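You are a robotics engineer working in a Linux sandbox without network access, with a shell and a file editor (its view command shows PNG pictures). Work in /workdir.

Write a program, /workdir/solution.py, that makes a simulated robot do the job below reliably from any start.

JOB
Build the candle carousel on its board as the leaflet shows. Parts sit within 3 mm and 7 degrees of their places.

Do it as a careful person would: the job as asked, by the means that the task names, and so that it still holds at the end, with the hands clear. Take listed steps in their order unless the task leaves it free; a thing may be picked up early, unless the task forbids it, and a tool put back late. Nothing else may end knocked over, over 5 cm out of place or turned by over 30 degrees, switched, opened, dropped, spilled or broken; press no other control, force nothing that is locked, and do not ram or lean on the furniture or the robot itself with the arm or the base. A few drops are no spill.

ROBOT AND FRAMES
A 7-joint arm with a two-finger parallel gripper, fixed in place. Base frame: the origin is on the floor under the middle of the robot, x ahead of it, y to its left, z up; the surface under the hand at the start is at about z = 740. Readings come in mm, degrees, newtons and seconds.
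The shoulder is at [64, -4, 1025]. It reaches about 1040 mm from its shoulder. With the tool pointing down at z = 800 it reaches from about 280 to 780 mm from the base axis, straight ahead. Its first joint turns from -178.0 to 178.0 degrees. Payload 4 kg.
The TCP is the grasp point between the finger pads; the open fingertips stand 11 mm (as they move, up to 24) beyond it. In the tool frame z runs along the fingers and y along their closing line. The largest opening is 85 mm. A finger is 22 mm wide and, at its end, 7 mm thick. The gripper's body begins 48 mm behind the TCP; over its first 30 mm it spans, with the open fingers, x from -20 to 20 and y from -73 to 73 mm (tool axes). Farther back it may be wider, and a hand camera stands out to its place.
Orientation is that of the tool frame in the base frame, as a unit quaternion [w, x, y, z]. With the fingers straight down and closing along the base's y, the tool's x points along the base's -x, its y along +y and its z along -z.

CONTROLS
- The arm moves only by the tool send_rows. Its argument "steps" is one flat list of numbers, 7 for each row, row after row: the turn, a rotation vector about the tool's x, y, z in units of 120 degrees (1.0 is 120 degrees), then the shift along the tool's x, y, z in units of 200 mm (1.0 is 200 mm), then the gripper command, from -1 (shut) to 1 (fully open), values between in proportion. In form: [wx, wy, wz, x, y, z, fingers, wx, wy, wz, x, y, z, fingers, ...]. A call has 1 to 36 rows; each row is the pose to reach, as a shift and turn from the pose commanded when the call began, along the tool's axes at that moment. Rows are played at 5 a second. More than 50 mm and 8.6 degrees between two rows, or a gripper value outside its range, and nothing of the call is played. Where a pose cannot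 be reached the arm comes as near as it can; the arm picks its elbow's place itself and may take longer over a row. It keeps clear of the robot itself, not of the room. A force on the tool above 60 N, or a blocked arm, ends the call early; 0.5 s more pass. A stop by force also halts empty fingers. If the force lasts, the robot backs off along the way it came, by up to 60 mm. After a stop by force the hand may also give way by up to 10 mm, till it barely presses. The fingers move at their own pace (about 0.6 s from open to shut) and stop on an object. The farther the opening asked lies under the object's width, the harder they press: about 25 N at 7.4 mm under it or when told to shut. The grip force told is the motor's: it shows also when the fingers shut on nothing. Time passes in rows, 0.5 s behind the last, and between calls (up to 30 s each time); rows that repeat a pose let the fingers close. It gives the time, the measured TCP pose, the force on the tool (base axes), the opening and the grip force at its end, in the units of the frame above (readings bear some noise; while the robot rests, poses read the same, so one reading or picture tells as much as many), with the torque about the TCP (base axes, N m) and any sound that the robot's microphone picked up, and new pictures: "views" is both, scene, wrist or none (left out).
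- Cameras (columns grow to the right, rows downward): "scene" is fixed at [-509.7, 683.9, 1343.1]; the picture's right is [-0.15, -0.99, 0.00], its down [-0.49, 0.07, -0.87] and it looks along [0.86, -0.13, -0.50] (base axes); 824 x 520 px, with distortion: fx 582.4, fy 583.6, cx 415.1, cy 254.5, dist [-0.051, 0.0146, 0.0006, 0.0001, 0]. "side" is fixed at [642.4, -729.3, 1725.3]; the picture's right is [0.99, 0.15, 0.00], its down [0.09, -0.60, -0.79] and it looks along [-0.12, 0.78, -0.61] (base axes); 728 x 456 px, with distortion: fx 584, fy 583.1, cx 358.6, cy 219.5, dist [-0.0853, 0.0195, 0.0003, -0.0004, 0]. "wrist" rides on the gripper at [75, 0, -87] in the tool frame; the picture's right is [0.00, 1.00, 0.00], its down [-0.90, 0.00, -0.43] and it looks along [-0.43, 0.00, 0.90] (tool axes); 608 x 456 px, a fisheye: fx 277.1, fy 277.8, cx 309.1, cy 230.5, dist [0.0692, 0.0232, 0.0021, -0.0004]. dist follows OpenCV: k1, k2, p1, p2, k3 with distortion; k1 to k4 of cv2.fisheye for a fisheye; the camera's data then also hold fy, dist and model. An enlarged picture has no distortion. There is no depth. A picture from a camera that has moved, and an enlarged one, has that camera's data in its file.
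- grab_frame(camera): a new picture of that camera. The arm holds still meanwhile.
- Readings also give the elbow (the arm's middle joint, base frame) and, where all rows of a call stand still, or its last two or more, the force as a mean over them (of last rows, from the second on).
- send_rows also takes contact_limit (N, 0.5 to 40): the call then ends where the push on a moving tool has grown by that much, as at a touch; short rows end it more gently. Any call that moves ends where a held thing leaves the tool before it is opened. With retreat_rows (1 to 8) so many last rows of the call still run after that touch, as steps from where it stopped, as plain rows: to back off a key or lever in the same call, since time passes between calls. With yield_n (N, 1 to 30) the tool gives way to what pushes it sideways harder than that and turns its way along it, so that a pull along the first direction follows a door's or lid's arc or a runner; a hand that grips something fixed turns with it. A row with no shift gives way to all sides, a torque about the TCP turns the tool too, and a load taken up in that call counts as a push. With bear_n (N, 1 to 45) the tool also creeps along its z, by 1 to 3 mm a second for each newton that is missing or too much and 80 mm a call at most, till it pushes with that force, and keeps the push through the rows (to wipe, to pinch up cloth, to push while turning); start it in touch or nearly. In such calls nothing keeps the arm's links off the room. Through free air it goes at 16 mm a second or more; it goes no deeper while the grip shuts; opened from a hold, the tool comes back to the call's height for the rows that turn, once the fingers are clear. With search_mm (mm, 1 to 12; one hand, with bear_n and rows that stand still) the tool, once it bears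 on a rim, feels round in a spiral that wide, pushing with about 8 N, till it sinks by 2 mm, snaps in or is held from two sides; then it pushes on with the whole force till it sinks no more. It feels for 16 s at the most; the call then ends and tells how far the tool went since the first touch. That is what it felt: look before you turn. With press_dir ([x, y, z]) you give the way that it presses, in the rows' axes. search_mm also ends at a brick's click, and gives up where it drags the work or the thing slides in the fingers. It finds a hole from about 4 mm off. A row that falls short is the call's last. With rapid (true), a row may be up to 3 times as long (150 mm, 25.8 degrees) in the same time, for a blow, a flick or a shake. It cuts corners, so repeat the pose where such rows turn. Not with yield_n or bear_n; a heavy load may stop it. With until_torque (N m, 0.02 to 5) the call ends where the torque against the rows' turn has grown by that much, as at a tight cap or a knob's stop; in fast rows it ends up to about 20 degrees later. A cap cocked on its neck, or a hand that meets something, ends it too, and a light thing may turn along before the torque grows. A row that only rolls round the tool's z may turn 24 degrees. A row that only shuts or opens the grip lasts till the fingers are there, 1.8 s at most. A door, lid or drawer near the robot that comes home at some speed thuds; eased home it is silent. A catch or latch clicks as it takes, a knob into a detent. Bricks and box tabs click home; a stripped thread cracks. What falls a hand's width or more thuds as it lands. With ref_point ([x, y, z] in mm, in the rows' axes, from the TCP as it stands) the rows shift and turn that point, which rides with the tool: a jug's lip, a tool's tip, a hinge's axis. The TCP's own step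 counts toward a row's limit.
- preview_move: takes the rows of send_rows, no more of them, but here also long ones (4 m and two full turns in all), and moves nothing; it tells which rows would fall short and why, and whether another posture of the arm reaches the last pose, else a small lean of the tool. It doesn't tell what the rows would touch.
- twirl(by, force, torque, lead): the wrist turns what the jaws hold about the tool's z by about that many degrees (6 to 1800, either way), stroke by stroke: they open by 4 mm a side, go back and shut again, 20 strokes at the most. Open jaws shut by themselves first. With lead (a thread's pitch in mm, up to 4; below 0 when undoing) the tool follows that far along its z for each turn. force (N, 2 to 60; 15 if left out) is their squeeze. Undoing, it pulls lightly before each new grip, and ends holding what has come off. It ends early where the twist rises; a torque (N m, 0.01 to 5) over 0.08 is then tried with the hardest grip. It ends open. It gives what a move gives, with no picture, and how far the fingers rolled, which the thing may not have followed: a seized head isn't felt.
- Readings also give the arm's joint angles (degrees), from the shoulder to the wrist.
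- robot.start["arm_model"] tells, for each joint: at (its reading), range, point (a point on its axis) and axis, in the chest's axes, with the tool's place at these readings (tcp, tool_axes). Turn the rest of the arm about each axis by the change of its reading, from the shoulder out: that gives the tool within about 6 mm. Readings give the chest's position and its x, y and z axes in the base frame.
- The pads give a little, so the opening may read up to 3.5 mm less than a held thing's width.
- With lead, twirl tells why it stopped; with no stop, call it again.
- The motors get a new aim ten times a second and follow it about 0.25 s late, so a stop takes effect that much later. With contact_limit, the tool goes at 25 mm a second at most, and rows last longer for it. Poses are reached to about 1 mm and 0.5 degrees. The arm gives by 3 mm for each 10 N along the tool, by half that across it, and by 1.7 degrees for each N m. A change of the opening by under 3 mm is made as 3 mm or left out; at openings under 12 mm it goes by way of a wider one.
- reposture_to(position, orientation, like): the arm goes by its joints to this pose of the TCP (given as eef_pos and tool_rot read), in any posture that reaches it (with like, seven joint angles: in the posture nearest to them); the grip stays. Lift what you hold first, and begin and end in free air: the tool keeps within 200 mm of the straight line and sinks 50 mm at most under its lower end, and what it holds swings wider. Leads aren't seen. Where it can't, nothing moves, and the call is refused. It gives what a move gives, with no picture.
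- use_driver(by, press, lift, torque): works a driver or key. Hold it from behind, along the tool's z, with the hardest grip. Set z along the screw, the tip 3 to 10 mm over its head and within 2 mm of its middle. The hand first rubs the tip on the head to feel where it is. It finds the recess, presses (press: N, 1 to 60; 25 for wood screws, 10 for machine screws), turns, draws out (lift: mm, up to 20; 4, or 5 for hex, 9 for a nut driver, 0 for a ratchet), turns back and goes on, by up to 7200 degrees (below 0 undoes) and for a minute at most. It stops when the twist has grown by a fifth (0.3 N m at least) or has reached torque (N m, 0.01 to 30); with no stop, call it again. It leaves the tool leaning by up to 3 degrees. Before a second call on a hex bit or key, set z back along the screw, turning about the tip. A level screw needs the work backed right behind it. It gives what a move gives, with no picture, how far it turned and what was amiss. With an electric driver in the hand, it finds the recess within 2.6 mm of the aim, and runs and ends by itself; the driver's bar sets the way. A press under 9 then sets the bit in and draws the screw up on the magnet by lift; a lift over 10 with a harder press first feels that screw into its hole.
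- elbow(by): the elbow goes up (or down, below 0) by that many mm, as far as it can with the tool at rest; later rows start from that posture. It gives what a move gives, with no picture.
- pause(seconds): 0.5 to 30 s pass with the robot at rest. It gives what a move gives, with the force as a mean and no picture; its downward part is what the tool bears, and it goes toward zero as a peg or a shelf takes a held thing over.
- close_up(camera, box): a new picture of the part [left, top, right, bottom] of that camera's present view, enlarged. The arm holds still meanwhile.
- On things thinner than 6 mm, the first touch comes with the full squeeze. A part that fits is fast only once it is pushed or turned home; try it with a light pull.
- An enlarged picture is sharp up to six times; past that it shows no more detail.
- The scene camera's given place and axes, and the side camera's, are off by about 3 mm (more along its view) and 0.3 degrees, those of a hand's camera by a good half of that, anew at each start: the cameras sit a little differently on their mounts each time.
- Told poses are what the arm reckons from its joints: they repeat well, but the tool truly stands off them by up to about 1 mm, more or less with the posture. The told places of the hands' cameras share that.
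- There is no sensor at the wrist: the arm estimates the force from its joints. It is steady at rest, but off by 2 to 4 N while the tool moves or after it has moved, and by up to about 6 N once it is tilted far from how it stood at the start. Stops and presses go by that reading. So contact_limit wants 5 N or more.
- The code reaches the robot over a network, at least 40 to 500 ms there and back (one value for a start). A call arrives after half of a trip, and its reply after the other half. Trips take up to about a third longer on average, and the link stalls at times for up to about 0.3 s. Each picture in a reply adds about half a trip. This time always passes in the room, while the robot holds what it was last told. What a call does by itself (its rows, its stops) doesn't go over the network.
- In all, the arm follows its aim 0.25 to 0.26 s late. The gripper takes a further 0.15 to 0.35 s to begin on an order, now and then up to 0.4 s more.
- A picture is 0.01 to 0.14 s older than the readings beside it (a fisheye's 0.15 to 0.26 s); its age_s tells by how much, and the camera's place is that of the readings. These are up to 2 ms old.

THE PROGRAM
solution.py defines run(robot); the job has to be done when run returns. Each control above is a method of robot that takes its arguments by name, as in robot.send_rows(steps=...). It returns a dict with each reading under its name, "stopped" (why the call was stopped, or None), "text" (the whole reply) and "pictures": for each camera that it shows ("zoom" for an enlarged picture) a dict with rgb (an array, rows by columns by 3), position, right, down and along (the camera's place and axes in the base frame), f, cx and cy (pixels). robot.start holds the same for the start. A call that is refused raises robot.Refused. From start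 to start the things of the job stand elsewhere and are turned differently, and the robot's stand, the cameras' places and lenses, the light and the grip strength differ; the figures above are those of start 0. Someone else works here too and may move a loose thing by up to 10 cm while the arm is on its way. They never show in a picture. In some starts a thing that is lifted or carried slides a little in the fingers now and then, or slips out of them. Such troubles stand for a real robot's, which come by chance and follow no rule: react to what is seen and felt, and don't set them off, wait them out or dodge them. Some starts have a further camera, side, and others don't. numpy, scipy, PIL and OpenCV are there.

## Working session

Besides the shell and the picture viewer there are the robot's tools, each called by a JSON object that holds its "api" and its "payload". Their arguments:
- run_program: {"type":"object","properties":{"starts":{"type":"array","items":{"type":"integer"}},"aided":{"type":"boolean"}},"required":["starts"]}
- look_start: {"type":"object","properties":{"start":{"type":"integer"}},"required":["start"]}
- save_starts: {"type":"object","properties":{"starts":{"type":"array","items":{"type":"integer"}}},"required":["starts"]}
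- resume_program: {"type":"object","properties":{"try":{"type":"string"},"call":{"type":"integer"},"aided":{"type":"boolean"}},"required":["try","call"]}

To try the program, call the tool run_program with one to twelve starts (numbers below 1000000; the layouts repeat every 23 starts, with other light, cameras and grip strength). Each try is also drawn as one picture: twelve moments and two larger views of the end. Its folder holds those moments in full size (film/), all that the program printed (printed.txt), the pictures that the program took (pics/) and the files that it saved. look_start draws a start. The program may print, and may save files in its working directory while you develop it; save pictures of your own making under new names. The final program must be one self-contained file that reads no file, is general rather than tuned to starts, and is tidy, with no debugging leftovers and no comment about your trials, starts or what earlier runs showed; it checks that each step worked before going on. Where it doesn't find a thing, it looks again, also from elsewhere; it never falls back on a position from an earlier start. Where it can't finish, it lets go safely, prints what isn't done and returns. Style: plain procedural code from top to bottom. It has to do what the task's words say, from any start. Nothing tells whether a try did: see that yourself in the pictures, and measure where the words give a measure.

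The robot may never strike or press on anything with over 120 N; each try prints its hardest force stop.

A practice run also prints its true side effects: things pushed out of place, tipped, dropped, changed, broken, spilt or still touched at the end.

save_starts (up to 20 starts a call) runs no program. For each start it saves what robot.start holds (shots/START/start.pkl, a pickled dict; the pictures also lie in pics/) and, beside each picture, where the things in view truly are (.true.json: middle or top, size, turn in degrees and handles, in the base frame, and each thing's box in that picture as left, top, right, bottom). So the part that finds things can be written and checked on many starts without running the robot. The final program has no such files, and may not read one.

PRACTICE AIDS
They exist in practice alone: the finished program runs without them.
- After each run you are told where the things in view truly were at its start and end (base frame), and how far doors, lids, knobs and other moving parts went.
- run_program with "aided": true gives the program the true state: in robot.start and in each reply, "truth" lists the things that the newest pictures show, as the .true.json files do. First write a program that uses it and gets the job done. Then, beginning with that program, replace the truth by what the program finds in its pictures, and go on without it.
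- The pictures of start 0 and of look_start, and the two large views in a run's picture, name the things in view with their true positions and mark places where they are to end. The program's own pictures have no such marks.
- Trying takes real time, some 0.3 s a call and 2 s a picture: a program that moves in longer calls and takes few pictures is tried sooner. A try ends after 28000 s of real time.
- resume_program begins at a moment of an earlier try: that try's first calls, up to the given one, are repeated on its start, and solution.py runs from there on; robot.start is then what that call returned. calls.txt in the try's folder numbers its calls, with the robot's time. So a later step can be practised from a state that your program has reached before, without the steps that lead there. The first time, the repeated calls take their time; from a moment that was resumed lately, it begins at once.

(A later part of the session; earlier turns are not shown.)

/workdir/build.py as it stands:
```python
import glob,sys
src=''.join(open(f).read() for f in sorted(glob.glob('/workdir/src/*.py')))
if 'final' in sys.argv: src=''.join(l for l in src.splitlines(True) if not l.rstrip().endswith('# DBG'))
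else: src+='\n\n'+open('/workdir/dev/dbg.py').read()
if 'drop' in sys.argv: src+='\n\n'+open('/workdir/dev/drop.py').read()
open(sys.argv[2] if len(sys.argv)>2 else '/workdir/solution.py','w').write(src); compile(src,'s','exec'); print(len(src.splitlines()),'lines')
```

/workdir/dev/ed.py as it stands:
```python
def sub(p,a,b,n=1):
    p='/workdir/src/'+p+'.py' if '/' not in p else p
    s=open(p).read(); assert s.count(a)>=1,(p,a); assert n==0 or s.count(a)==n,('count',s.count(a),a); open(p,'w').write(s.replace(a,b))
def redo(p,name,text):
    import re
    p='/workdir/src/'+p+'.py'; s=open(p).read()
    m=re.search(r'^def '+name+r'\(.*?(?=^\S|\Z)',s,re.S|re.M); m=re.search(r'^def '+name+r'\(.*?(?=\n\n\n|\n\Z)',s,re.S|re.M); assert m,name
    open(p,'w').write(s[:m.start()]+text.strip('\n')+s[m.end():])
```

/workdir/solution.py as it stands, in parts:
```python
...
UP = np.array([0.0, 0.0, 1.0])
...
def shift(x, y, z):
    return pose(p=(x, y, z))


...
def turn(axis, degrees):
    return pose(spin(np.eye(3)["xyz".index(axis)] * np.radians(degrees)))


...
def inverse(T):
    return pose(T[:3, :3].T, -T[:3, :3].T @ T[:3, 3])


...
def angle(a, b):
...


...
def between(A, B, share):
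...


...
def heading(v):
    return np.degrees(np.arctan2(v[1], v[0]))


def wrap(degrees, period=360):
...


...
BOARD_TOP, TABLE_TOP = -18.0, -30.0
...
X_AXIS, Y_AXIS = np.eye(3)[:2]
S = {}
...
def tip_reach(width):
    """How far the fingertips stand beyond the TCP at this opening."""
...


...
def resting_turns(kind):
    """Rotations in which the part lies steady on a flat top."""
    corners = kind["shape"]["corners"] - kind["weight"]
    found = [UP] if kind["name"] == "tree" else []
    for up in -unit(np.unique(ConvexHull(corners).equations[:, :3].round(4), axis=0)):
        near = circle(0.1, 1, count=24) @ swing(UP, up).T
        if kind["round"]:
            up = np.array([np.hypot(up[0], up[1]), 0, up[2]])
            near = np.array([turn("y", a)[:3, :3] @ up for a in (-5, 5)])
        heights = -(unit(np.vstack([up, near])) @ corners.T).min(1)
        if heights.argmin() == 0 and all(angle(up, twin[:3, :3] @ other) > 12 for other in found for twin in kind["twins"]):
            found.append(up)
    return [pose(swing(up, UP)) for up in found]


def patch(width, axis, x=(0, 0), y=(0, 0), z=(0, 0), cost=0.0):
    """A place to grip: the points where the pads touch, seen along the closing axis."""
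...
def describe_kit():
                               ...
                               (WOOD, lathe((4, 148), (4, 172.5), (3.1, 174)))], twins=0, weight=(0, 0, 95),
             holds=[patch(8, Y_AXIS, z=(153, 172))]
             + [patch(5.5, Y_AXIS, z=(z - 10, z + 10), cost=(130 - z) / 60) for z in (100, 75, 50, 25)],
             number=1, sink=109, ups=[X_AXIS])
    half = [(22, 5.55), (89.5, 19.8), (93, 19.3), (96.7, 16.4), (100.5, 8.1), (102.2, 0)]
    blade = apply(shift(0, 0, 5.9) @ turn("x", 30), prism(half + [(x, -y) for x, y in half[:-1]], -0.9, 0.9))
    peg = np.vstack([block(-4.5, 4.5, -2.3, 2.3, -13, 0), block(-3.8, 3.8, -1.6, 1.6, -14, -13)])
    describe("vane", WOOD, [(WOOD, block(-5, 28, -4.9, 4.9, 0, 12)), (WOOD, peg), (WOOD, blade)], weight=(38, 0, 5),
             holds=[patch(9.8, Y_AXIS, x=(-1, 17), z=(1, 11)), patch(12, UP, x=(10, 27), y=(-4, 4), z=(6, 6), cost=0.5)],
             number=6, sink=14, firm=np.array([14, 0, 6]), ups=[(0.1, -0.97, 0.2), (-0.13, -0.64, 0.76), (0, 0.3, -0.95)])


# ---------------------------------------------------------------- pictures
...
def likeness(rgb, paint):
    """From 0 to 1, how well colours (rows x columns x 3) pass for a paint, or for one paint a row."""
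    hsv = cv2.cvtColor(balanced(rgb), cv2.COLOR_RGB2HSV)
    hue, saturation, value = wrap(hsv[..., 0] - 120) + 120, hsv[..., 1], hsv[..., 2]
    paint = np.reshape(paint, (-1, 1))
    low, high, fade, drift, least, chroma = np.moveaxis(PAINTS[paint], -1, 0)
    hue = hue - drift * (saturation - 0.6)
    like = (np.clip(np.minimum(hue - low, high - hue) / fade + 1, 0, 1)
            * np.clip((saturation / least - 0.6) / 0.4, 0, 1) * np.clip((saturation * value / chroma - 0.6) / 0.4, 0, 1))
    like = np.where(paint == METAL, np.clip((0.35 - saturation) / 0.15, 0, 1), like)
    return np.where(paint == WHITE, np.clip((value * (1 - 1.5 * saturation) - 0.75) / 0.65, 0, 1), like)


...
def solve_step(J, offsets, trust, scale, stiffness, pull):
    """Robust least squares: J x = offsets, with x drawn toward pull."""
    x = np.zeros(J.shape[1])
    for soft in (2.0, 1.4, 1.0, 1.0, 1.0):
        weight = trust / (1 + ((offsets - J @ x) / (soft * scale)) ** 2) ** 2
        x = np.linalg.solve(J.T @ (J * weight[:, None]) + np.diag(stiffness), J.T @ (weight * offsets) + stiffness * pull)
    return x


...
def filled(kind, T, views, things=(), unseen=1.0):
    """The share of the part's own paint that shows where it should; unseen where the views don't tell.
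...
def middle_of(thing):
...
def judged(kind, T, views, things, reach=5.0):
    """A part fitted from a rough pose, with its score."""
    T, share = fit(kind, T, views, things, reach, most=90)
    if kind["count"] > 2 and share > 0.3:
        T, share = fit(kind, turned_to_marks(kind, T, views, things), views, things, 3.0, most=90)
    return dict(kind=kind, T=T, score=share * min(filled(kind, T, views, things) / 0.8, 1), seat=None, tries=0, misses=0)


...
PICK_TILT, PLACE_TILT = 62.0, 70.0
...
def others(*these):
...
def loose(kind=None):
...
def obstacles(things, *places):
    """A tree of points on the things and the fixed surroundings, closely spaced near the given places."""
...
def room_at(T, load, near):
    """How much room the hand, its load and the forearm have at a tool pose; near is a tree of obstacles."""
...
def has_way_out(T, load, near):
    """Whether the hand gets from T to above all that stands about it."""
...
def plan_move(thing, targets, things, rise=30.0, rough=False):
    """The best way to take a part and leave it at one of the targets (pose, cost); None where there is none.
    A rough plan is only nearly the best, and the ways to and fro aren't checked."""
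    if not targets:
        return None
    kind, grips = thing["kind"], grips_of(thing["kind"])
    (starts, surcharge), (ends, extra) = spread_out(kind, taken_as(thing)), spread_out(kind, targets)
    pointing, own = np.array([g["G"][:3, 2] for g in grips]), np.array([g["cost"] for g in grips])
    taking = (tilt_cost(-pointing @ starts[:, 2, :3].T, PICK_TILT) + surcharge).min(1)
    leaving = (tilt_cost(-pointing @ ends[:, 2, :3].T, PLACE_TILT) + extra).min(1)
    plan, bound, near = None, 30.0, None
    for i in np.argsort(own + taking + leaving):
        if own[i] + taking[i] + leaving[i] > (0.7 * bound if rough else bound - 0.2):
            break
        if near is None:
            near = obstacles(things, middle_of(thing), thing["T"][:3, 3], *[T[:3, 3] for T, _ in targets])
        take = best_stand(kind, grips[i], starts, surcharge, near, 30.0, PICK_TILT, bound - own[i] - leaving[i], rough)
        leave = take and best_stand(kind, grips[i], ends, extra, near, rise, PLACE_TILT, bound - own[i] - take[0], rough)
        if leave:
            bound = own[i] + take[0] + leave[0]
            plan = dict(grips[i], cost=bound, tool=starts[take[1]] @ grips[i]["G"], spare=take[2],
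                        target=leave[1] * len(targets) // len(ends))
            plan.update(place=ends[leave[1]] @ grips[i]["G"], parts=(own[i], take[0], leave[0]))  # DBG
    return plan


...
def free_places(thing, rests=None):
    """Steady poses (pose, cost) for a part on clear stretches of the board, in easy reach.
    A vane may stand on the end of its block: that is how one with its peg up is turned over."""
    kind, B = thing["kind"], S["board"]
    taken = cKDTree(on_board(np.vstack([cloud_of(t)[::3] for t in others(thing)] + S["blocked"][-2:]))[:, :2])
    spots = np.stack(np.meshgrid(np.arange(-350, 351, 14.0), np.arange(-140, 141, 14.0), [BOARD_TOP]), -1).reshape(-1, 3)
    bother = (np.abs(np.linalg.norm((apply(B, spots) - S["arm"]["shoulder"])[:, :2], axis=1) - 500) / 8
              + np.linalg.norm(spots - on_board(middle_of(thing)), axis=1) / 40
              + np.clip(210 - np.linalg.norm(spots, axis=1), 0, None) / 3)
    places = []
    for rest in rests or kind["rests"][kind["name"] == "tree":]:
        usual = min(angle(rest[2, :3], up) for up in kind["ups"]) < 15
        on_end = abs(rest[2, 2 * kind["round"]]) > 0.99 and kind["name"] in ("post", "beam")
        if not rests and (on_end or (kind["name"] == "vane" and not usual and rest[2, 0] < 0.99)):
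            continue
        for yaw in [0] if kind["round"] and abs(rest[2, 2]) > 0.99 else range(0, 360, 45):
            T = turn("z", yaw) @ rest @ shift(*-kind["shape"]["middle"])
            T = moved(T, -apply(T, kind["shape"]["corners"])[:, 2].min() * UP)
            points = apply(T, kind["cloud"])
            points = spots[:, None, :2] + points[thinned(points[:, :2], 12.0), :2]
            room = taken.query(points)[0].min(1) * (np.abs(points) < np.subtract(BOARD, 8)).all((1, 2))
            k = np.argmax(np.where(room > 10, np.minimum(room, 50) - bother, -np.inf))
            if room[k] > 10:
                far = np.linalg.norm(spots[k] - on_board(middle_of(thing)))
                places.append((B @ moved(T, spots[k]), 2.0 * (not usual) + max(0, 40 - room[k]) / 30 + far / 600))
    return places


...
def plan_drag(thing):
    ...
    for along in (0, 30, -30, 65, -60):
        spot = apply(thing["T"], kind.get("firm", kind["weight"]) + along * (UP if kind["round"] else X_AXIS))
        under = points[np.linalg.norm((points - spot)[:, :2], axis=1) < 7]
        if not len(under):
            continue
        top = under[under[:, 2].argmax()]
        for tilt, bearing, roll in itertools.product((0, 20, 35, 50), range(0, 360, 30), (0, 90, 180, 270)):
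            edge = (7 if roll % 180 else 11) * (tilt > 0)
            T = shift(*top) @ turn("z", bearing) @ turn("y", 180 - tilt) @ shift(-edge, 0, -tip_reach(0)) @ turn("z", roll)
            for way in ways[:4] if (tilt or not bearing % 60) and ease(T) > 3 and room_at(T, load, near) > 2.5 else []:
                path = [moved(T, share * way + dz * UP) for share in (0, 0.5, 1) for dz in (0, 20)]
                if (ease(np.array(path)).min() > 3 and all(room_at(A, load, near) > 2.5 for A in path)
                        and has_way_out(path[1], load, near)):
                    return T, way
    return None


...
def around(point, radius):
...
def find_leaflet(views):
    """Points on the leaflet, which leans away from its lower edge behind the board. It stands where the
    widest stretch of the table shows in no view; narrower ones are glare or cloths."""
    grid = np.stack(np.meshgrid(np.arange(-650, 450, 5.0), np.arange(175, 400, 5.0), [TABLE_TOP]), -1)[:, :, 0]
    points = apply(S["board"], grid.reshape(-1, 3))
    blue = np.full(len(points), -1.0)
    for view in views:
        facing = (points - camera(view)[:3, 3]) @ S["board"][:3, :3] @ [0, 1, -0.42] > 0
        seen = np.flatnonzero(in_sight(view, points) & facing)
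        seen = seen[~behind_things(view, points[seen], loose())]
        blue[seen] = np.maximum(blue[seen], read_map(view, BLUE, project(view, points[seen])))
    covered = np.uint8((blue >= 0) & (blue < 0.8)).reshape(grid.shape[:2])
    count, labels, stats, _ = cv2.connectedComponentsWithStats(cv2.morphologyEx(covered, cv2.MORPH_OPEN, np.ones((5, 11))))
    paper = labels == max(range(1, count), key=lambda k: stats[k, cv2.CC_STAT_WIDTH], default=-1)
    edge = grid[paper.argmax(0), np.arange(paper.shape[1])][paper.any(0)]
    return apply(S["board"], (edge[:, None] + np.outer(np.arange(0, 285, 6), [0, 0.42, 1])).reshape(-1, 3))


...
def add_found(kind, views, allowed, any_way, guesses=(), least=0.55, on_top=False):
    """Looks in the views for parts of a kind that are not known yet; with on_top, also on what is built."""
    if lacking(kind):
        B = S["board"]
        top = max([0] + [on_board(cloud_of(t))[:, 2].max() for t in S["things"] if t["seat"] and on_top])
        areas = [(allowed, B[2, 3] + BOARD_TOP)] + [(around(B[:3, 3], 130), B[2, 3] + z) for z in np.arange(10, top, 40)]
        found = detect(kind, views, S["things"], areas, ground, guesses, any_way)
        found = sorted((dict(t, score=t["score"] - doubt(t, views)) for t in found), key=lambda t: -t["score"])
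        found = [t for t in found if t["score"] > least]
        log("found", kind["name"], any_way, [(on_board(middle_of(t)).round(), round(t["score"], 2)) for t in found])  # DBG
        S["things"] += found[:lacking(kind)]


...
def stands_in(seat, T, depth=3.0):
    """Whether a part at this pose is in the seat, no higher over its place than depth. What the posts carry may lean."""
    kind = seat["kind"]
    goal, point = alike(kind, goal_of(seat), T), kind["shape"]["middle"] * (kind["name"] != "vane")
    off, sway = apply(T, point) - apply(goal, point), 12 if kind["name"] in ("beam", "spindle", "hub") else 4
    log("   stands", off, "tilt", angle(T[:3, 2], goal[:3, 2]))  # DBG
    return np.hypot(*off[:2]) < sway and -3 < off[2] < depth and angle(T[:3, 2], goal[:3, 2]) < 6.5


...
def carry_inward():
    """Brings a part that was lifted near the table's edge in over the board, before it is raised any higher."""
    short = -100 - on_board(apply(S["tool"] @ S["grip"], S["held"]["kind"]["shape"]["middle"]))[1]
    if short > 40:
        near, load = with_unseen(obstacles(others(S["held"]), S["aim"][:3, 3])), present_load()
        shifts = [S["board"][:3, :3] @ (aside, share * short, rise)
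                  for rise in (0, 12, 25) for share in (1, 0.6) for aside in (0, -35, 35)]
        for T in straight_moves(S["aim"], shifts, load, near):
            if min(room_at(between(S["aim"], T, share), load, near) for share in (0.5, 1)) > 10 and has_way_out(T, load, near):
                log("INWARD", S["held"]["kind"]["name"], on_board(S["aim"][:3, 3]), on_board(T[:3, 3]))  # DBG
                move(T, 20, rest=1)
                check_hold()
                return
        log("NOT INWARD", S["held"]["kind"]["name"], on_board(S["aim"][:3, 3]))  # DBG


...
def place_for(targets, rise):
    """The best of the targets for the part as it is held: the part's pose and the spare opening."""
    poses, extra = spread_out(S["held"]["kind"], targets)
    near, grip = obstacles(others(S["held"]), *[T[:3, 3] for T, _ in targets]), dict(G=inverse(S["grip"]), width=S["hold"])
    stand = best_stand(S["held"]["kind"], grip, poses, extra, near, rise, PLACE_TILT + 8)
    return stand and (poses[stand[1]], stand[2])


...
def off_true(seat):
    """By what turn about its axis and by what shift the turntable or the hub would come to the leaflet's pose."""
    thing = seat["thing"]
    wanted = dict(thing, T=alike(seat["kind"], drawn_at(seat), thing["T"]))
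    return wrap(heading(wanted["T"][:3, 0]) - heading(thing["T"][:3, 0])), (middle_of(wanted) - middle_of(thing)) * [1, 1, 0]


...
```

```bash
cd /workdir && sed -n 420,700p src/h_act.py; sed -n 1,40p /tmp/f.py
```

```text
    return view


def straighten(seat):
    """Turns and shifts the turntable or the hub to the leaflet's pose, holding it or a part that stands in it."""
    thing, views = seat["thing"], []
    if seat["kind"]["name"] == "hub":
        views.append(measure_lean(seat))
    else:
        for _ in range(2):
            travel(viewpoint(cloud_of(thing), 220, [camera(v)[:3, 3] for v in views], thing, 25.0))
            views.append(close_view(cloud_of(thing), 30))
        measure_built(thing, views)
    if not stands_crooked(seat):
        return
    (degrees, by), centre = off_true(seat), thing["T"][:3, 3]
    log("straighten", thing["kind"]["name"], degrees, by)  # DBG
    upright = pose(turn("z", degrees)[:3, :3] @ swing(thing["T"][:3, 2], UP))
    steps = [shift(*(centre + share * by)) @ between(np.eye(4), upright, min(share, 1)) @ shift(*-centre)
             for share in (*np.linspace(0, 1, 9), 1.25, 1)]
    near = obstacles(others(thing, *riders_of(thing)), centre)
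    for handle in [thing] + riders_of(thing):
        plan = plan_move(handle, [(handle["T"], 0.0)], others(handle))
        if plan and all(ease(T) > 0 and room_at(T, load_of(plan["width"], spare=plan["spare"]), near) > 2
                        for T in (D @ plan["tool"] for D in steps)):
            grasp(handle, plan, views)
            play(paced([D @ S["aim"] for D in steps], 2.0, 3.0) + [steps[-1] @ S["aim"]] * 2, contact_limit=15)
            let_go(plan["width"] + plan["spare"])
            stand_at(thing, steps[-1] @ thing["T"])
            S["unsure"] = True
            return
    seat["trims"] += 3
    raise Trouble(f"no grip to set the {thing['kind']['name']} straight")


def free_seats(kind):
    return [seat for seat in S["seats"] if seat["kind"] is kind and not seat["thing"]]


def goals_for(kind):
    """The goals (pose, cost) of the free seats for a kind of part; the first comes cheapest."""
    return [(goal_of(seat), 2.0 * (k > 0)) for k, seat in enumerate(free_seats(kind))]


def shift_part(thing, views):
    """Lays a part down elsewhere, where it is out of the way and can be taken for its seat."""
    for targets in ways_on(thing) if can_take(thing, others(thing)) else []:
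        plan = plan_move(thing, targets, others(thing))
        if plan:
            pick(thing, plan, views)
            if not lay_down(targets):
                raise Trouble(f"no room to lay the {thing['kind']['name']} down")
            return True
    return False


def make_room(thing):
    """Clears away a neighbour of a part that the hand can't get at, or else draws the part itself aside."""
    near = sorted((cKDTree(cloud_of(t)).query(middle_of(thing))[0], k, t) for k, t in enumerate(loose()) if t is not thing)
    near = [t for distance, _, t in near if distance < 130] * (not can_take(thing, others(thing)))
    near = [t for t in near if can_take(thing, others(thing, t))] or near * can_take(thing, others(thing, *near))
    if not any(shift_part(t, inspect(t)) for t in near):
        drag(thing)


def work_on(seat):
    """One step toward filling a seat: finding a part, clearing the way, turning the part or setting it in.
    Parts near the base come first, since the carousel grows over them; awkward ones are put off.
    After many goes in vain it looks over the whole work place afresh."""
    kind = seat["kind"]
    if not loose(kind) or seat["goes"] == 10:
        seat["goes"] += 4 * (not loose(kind))
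        survey()
        return
    thing = min(loose(kind), key=lambda t: (t["tries"] // 4, bool(in_the_way(kind, t["T"], t)), t["score"] < 0.55,
                                            not t["tries"], kind["name"] == "tree" and t["T"][2, 2] > 0.7,
                                            np.linalg.norm(on_board(middle_of(t))[:2])))
    thing["tries"] += 1
    cover = in_the_way(kind, thing["T"], thing) + in_the_way(kind, goal_of(seat), thing)
    if cover and shift_part(cover[0], inspect(cover[0])):
        return
    views = inspect(thing)
    for home in free_seats(kind):
        if stands_in(home, thing["T"], HOME):
            home["thing"], S["unsure"] = thing, True
            thing.update(seat=home, T=alike(kind, thing["T"], drawn_at(home)))
            log("FELL IN", kind["name"])  # DBG
            return
    if thing["misses"] > 1 and thing["T"][2, 2] < 0.97:
        drag(thing)
        return
    goals = [(T, cost + 30.0 * bool(cost and in_the_way(kind, T, thing))) for T, cost in goals_for(kind)]
    plan = plan_move(thing, goals, others(thing), kind["sink"] + 15.0)
    if plan:
        pick(thing, plan, views)
        insert(free_seats(kind)[plan["target"]])
    elif not shift_part(thing, views):
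        if any(t["tries"] < 4 for t in loose(kind) if t is not thing):
            thing["tries"] += 4
        else:
            make_room(thing)


def recover():
    """After trouble: notes a lost part, or lays down the one that is still held."""
    thing = S["held"]
    thing["T"] = S["tool"] @ S["grip"]
    if hand_empty():
        S["held"], S["unsure"] = None, True
        lose(thing)
        set_fingers(40)
        return
    places = free_places(thing) + [(S["came from"], 2.0)]
    places += [(T, cost + 8.0) for T, cost in free_places(thing, [pose(thing["T"][:3, :3])])]
    if not any(lay_down([(moved(T, height * UP), cost) for T, cost in places]) for height in (0, 5, 12)):
        raise Trouble(f"no place to lay the {thing['kind']['name']} down")


def give_up_hold():
    """Lowers what is held till it rests on something, and lets go."""
    move(moved(S["aim"], (TABLE_TOP + S["board"][2, 3] - S["tool"][2, 3]) * UP), 4, contact_limit=6)
    let_go(S["hold"] + 8)
    S["unsure"] = True


def review():
    """Looks at all that is built from three sides and frees the seats whose parts are not in."""
    S["reviews"] += 1
    S["unsure"] = S["reviews"] < 3
    built = [seat for seat in S["seats"] if seat["thing"]]
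    points, views = np.vstack([cloud_of(S["base"])] + [cloud_of(seat["thing"]) for seat in built]), []
    for _ in range(3 * bool(built)):
        travel(viewpoint(points, 200 + 0.7 * np.ptp(points[:, 2]), [camera(v)[:3, 3] for v in views], lean=45.0))
        views.append(close_view(points))
    for thing in [S["base"]] * bool(built) + [seat["thing"] for seat in built if seat["kind"]["count"] > 2]:
        measure_built(thing, views)
    for seat in reversed(built):
        check_seat(seat, views)
    if all(seat["thing"] for seat in S["seats"]):
        measure_lean(S["seats"][-1]["on"])
    S["unsure"], S["reviews"] = False, 0


def build():
    """Fills the seats in their order. Stops at a seat that takes too many goes."""
    failures = 0
    for _ in range(400):
        seat = next((s for s in S["seats"] if not s["thing"]), None)
        try:
            if S["held"]:
                recover() if failures < 3 or hand_empty() else give_up_hold()
            elif S["lost"]:
                kind, point = S["lost"].pop()
                if lacking(kind):
                    search_near(kind, point)
            elif S["unsure"]:
                review()
            elif crooked():
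                seat = crooked()[0]
                seat["trims"] += 1
                straighten(seat)
            elif seat is None or seat["goes"] >= 24:
                return
            else:
                seat["goes"] += 1
                log("=== seat", seat["kind"]["name"], "go", seat["goes"], "t", S["reading"]["time"], "cpu", time.process_time())  # DBG
                work_on(seat)
        except (Trouble, S["robot"].Refused, ValueError) as trouble:
            if isinstance(trouble, ValueError): log(traceback.format_exc())  # DBG
            print(f"At {S['reading']['time']:.0f} s: {trouble}.")
            log("TROUBLE", trouble)  # DBG
            S["troubles"] = S.get("troubles", 0) + 1  # DBG
            if S["troubles"] >= MOST_TROUBLES: return  # DBG
        failures = failures + 1 if S["held"] else 0


def prepare(robot):
    S.clear()
    S.update(robot=robot, mount=np.eye(4), cast=CASTS[0], width=85.0, held=None, table=740.0,
             offset=np.zeros(3), room=np.zeros((0, 3)), lost=[], struck=[], blocked=[], shunned=[],
             surveys=0, reviews=0, unsure=False)
    take_reading(robot.start)
    S["aim"], S["lens"] = S["tool"], wide_view(robot.start)
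    S["eye"] = inverse(S["tool"]) @ S["lens"]["told"]
    corners = np.array([(x * BOARD[0], y * BOARD[1], BOARD_TOP) for x, y in ((1, 1), (-1, 1), (-1, -1), (1, -1))])
    S["rim"] = np.vstack([line_points(a, b, 4.0) for a, b in zip(corners, np.roll(corners, 1, axis=0))])
    learn_arm()
    describe_kit()
    S["seats"] = list_seats()


def withdraw():
    """Leaves the hand empty and well above the work."""
    if S["held"]:
        give_up_hold()
    travel(viewpoint(S["board"][None, :3, 3], 450, least=S["board"][2, 3] + 300))


def run(robot):
    prepare(robot)
    try:
        find_base()
        survey()
        if any(lacking(seat["kind"]) for seat in S["seats"]):
            survey()
        build()
        withdraw()
    except (Trouble, robot.Refused) as trouble:
        print(f"Stopped: {trouble}.")
    missing = [seat["kind"]["name"] for seat in S["seats"] if not seat["thing"]]
    print("Not done: " + ", ".join(missing) if missing else "The carousel is built.")
"""Builds the candle carousel: finds each part by fitting its shape to the hand camera's pictures,
plans a clear grip, measures the part in the fingers, sets it in by feel and checks the result."""
import itertools

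import cv2
import numpy as np
from scipy import ndimage
from scipy.spatial import ConvexHull, cKDTree
from scipy.spatial.transform import Rotation

cv2.setNumThreads(1)
UP = np.array([0.0, 0.0, 1.0])


# ---------------------------------------------------------------- poses (4 x 4, mm and degrees)

def unit(v):
    v = np.asarray(v, float)
    return v / (np.linalg.norm(v, axis=-1, keepdims=True) + 1e-12)


def pose(R=np.eye(3), p=(0, 0, 0)):
    T = np.eye(4)
    T[:3, :3], T[:3, 3] = R, p
    return T


def shift(x, y, z):
    return pose(p=(x, y, z))


def spin(vector):
    """Rotation matrix of a rotation vector in radians."""
    return cv2.Rodrigues(np.asarray(vector, float).reshape(3, 1))[0]


def turn(axis, degrees):
    return pose(spin(np.eye(3)["xyz".index(axis)] * np.radians(degrees)))
```

```bash
cd /workdir && python - <<'EOF'
import glob
exec(open('dev/ed.py').read())
def anyf(a,b):
    fs=[f for f in glob.glob('/workdir/src/*.py') if a in open(f).read()]
    assert len(fs)==1,(a,fs); sub(fs[0],a,b)
anyf('''        if heights.argmin() == 0 and all(angle(up, twin[:3, :3] @ other) > 12 for other in found for twin in kind["twins"]):''',
'''        if heights.argmin() == 0 and all(angle(up, twin[:3, :3] @ other) > 12
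                                         for other in found for twin in kind["twins"]):''')
anyf('''             holds=[patch(9.8, Y_AXIS, x=(-1, 17), z=(1, 11)), patch(12, UP, x=(10, 27), y=(-4, 4), z=(6, 6), cost=0.5)],
             number=6, sink=14, firm=np.array([14, 0, 6]), ups=[''',
'''             holds=[patch(9.8, Y_AXIS, x=(-1, 17), z=(1, 11)),
                    patch(12, UP, x=(10, 27), y=(-4, 4), z=(6, 6), cost=0.5)],
             number=6, sink=14, firm=np.array([14, 0, 6]),
             ups=[''')
anyf('''            * np.clip((saturation / least - 0.6) / 0.4, 0, 1) * np.clip((saturation * value''',
'''            * np.clip((saturation / least - 0.6) / 0.4, 0, 1)
            * np.clip((saturation * value''')
anyf('''np.diag(stiffness), J.T @ (weight * offsets)''','''np.diag(stiffness),
                            J.T @ (weight * offsets)''')
anyf('''    return dict(kind=kind, T=T, score=share * min(filled(kind, T, views, things) / 0.8, 1), seat=None, tries=0, misses=0)''',
'''    score = share * min(filled(kind, T, views, things) / 0.8, 1)
    return dict(kind=kind, T=T, score=score, seat=None, tries=0, misses=0)''')
anyf('''rise, PLACE_TILT, bound - own[i] - take[0], rough)''','''rise, PLACE_TILT,
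                                    bound - own[i] - take[0], rough)''')
anyf('''    spots = np.stack(np.meshgrid(np.arange(-350, 351, 14.0), np.arange(-140, 141, 14.0), [BOARD_TOP]), -1).reshape(-1, 3)''',
'''    spots = np.meshgrid(np.arange(-350, 351, 14.0), np.arange(-140, 141, 14.0), [BOARD_TOP])
    spots = np.stack(spots, -1).reshape(-1, 3)''')
anyf('''            T = shift(*top) @ turn("z", bearing) @ turn("y", 180 - tilt) @ shift(-edge, 0, -tip_reach(0)) @ turn("z", roll)''',
'''            T = (shift(*top) @ turn("z", bearing) @ turn("y", 180 - tilt)
                 @ shift(-edge, 0, -tip_reach(0)) @ turn("z", roll))''')
anyf('''    count, labels, stats, _ = cv2.connectedComponentsWithStats(cv2.morphologyEx(covered, cv2.MORPH_OPEN, np.ones((5, 11))))''',
'''    covered = cv2.morphologyEx(covered, cv2.MORPH_OPEN, np.ones((5, 11)))
    count, labels, stats, _ = cv2.connectedComponentsWithStats(covered)''')
anyf('''        areas = [(allowed, B[2, 3] + BOARD_TOP)] + [(around(B[:3, 3], 130), B[2, 3] + z) for z in np.arange(10, top, 40)]''',
'''        areas = [(allowed, B[2, 3] + BOARD_TOP)]
        areas += [(around(B[:3, 3], 130), B[2, 3] + z) for z in np.arange(10, top, 40)]''')
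anyf('''no higher over its place than depth. What the posts carry may lean."""''','''no higher over its place than depth.
    What the posts carry may lean."""''')
anyf('''            if min(room_at(between(S["aim"], T, share), load, near) for share in (0.5, 1)) > 10 and has_way_out(T, load, near):''',
'''            room = min(room_at(between(S["aim"], T, share), load, near) for share in (0.5, 1))
            if room > 10 and has_way_out(T, load, near):''')
anyf('''    near, grip = obstacles(others(S["held"]), *[T[:3, 3] for T, _ in targets]), dict(G=inverse(S["grip"]), width=S["hold"])''',
'''    near = obstacles(others(S["held"]), *[T[:3, 3] for T, _ in targets])
    grip = dict(G=inverse(S["grip"]), width=S["hold"])''')
anyf('''    return wrap(heading(wanted["T"][:3, 0]) - heading(thing["T"][:3, 0])), (middle_of(wanted) - middle_of(thing)) * [1, 1, 0]''',
'''    degrees = wrap(heading(wanted["T"][:3, 0]) - heading(thing["T"][:3, 0]))
    return degrees, (middle_of(wanted) - middle_of(thing)) * [1, 1, 0]''')
anyf('''[0], k, t) for k, t in enumerate(loose()) if t is not thing)''','''[0], k, t)
                  for k, t in enumerate(loose()) if t is not thing)''')
EOF
diff -r src_028 src | grep -c '^[<>]'; grep -n "covered" src/*.py; python build.py final && awk 'length>120' solution.py; python dev/unused.py solution.py; grep -nE "DBG|log\(|keep\(|open\(|truth|pickle|time\." solution.py; grep -n "#" solution.py | grep -v -- "# ---" ; python -c "import solution; print('ok')"; rm -rf src_029; cp -r src src_029; cp solution.py final_029.py
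```

```text
48
src/g_look.py:114:    covered = np.uint8((blue >= 0) & (blue < 0.8)).reshape(grid.shape[:2])
src/g_look.py:115:    covered = cv2.morphologyEx(covered, cv2.MORPH_OPEN, np.ones((5, 11)))
src/g_look.py:116:    count, labels, stats, _ = cv2.connectedComponentsWithStats(covered)
2349 lines
611:        light = np.log(view["levels"][0].max(2) + 20.0)
234:PAINTS = np.array([  # hue from, to, fading over; its drift with saturation; least saturation; least chroma
238:CASTS = np.array([  # how a camera may show grey: true, then too cold, warm, green or purple
966:BACK = 45.0  # how far behind a grip the hand stands before and after it
1893:HOME = 2.0  # a part that stands no higher than this over its place is in
ok
```

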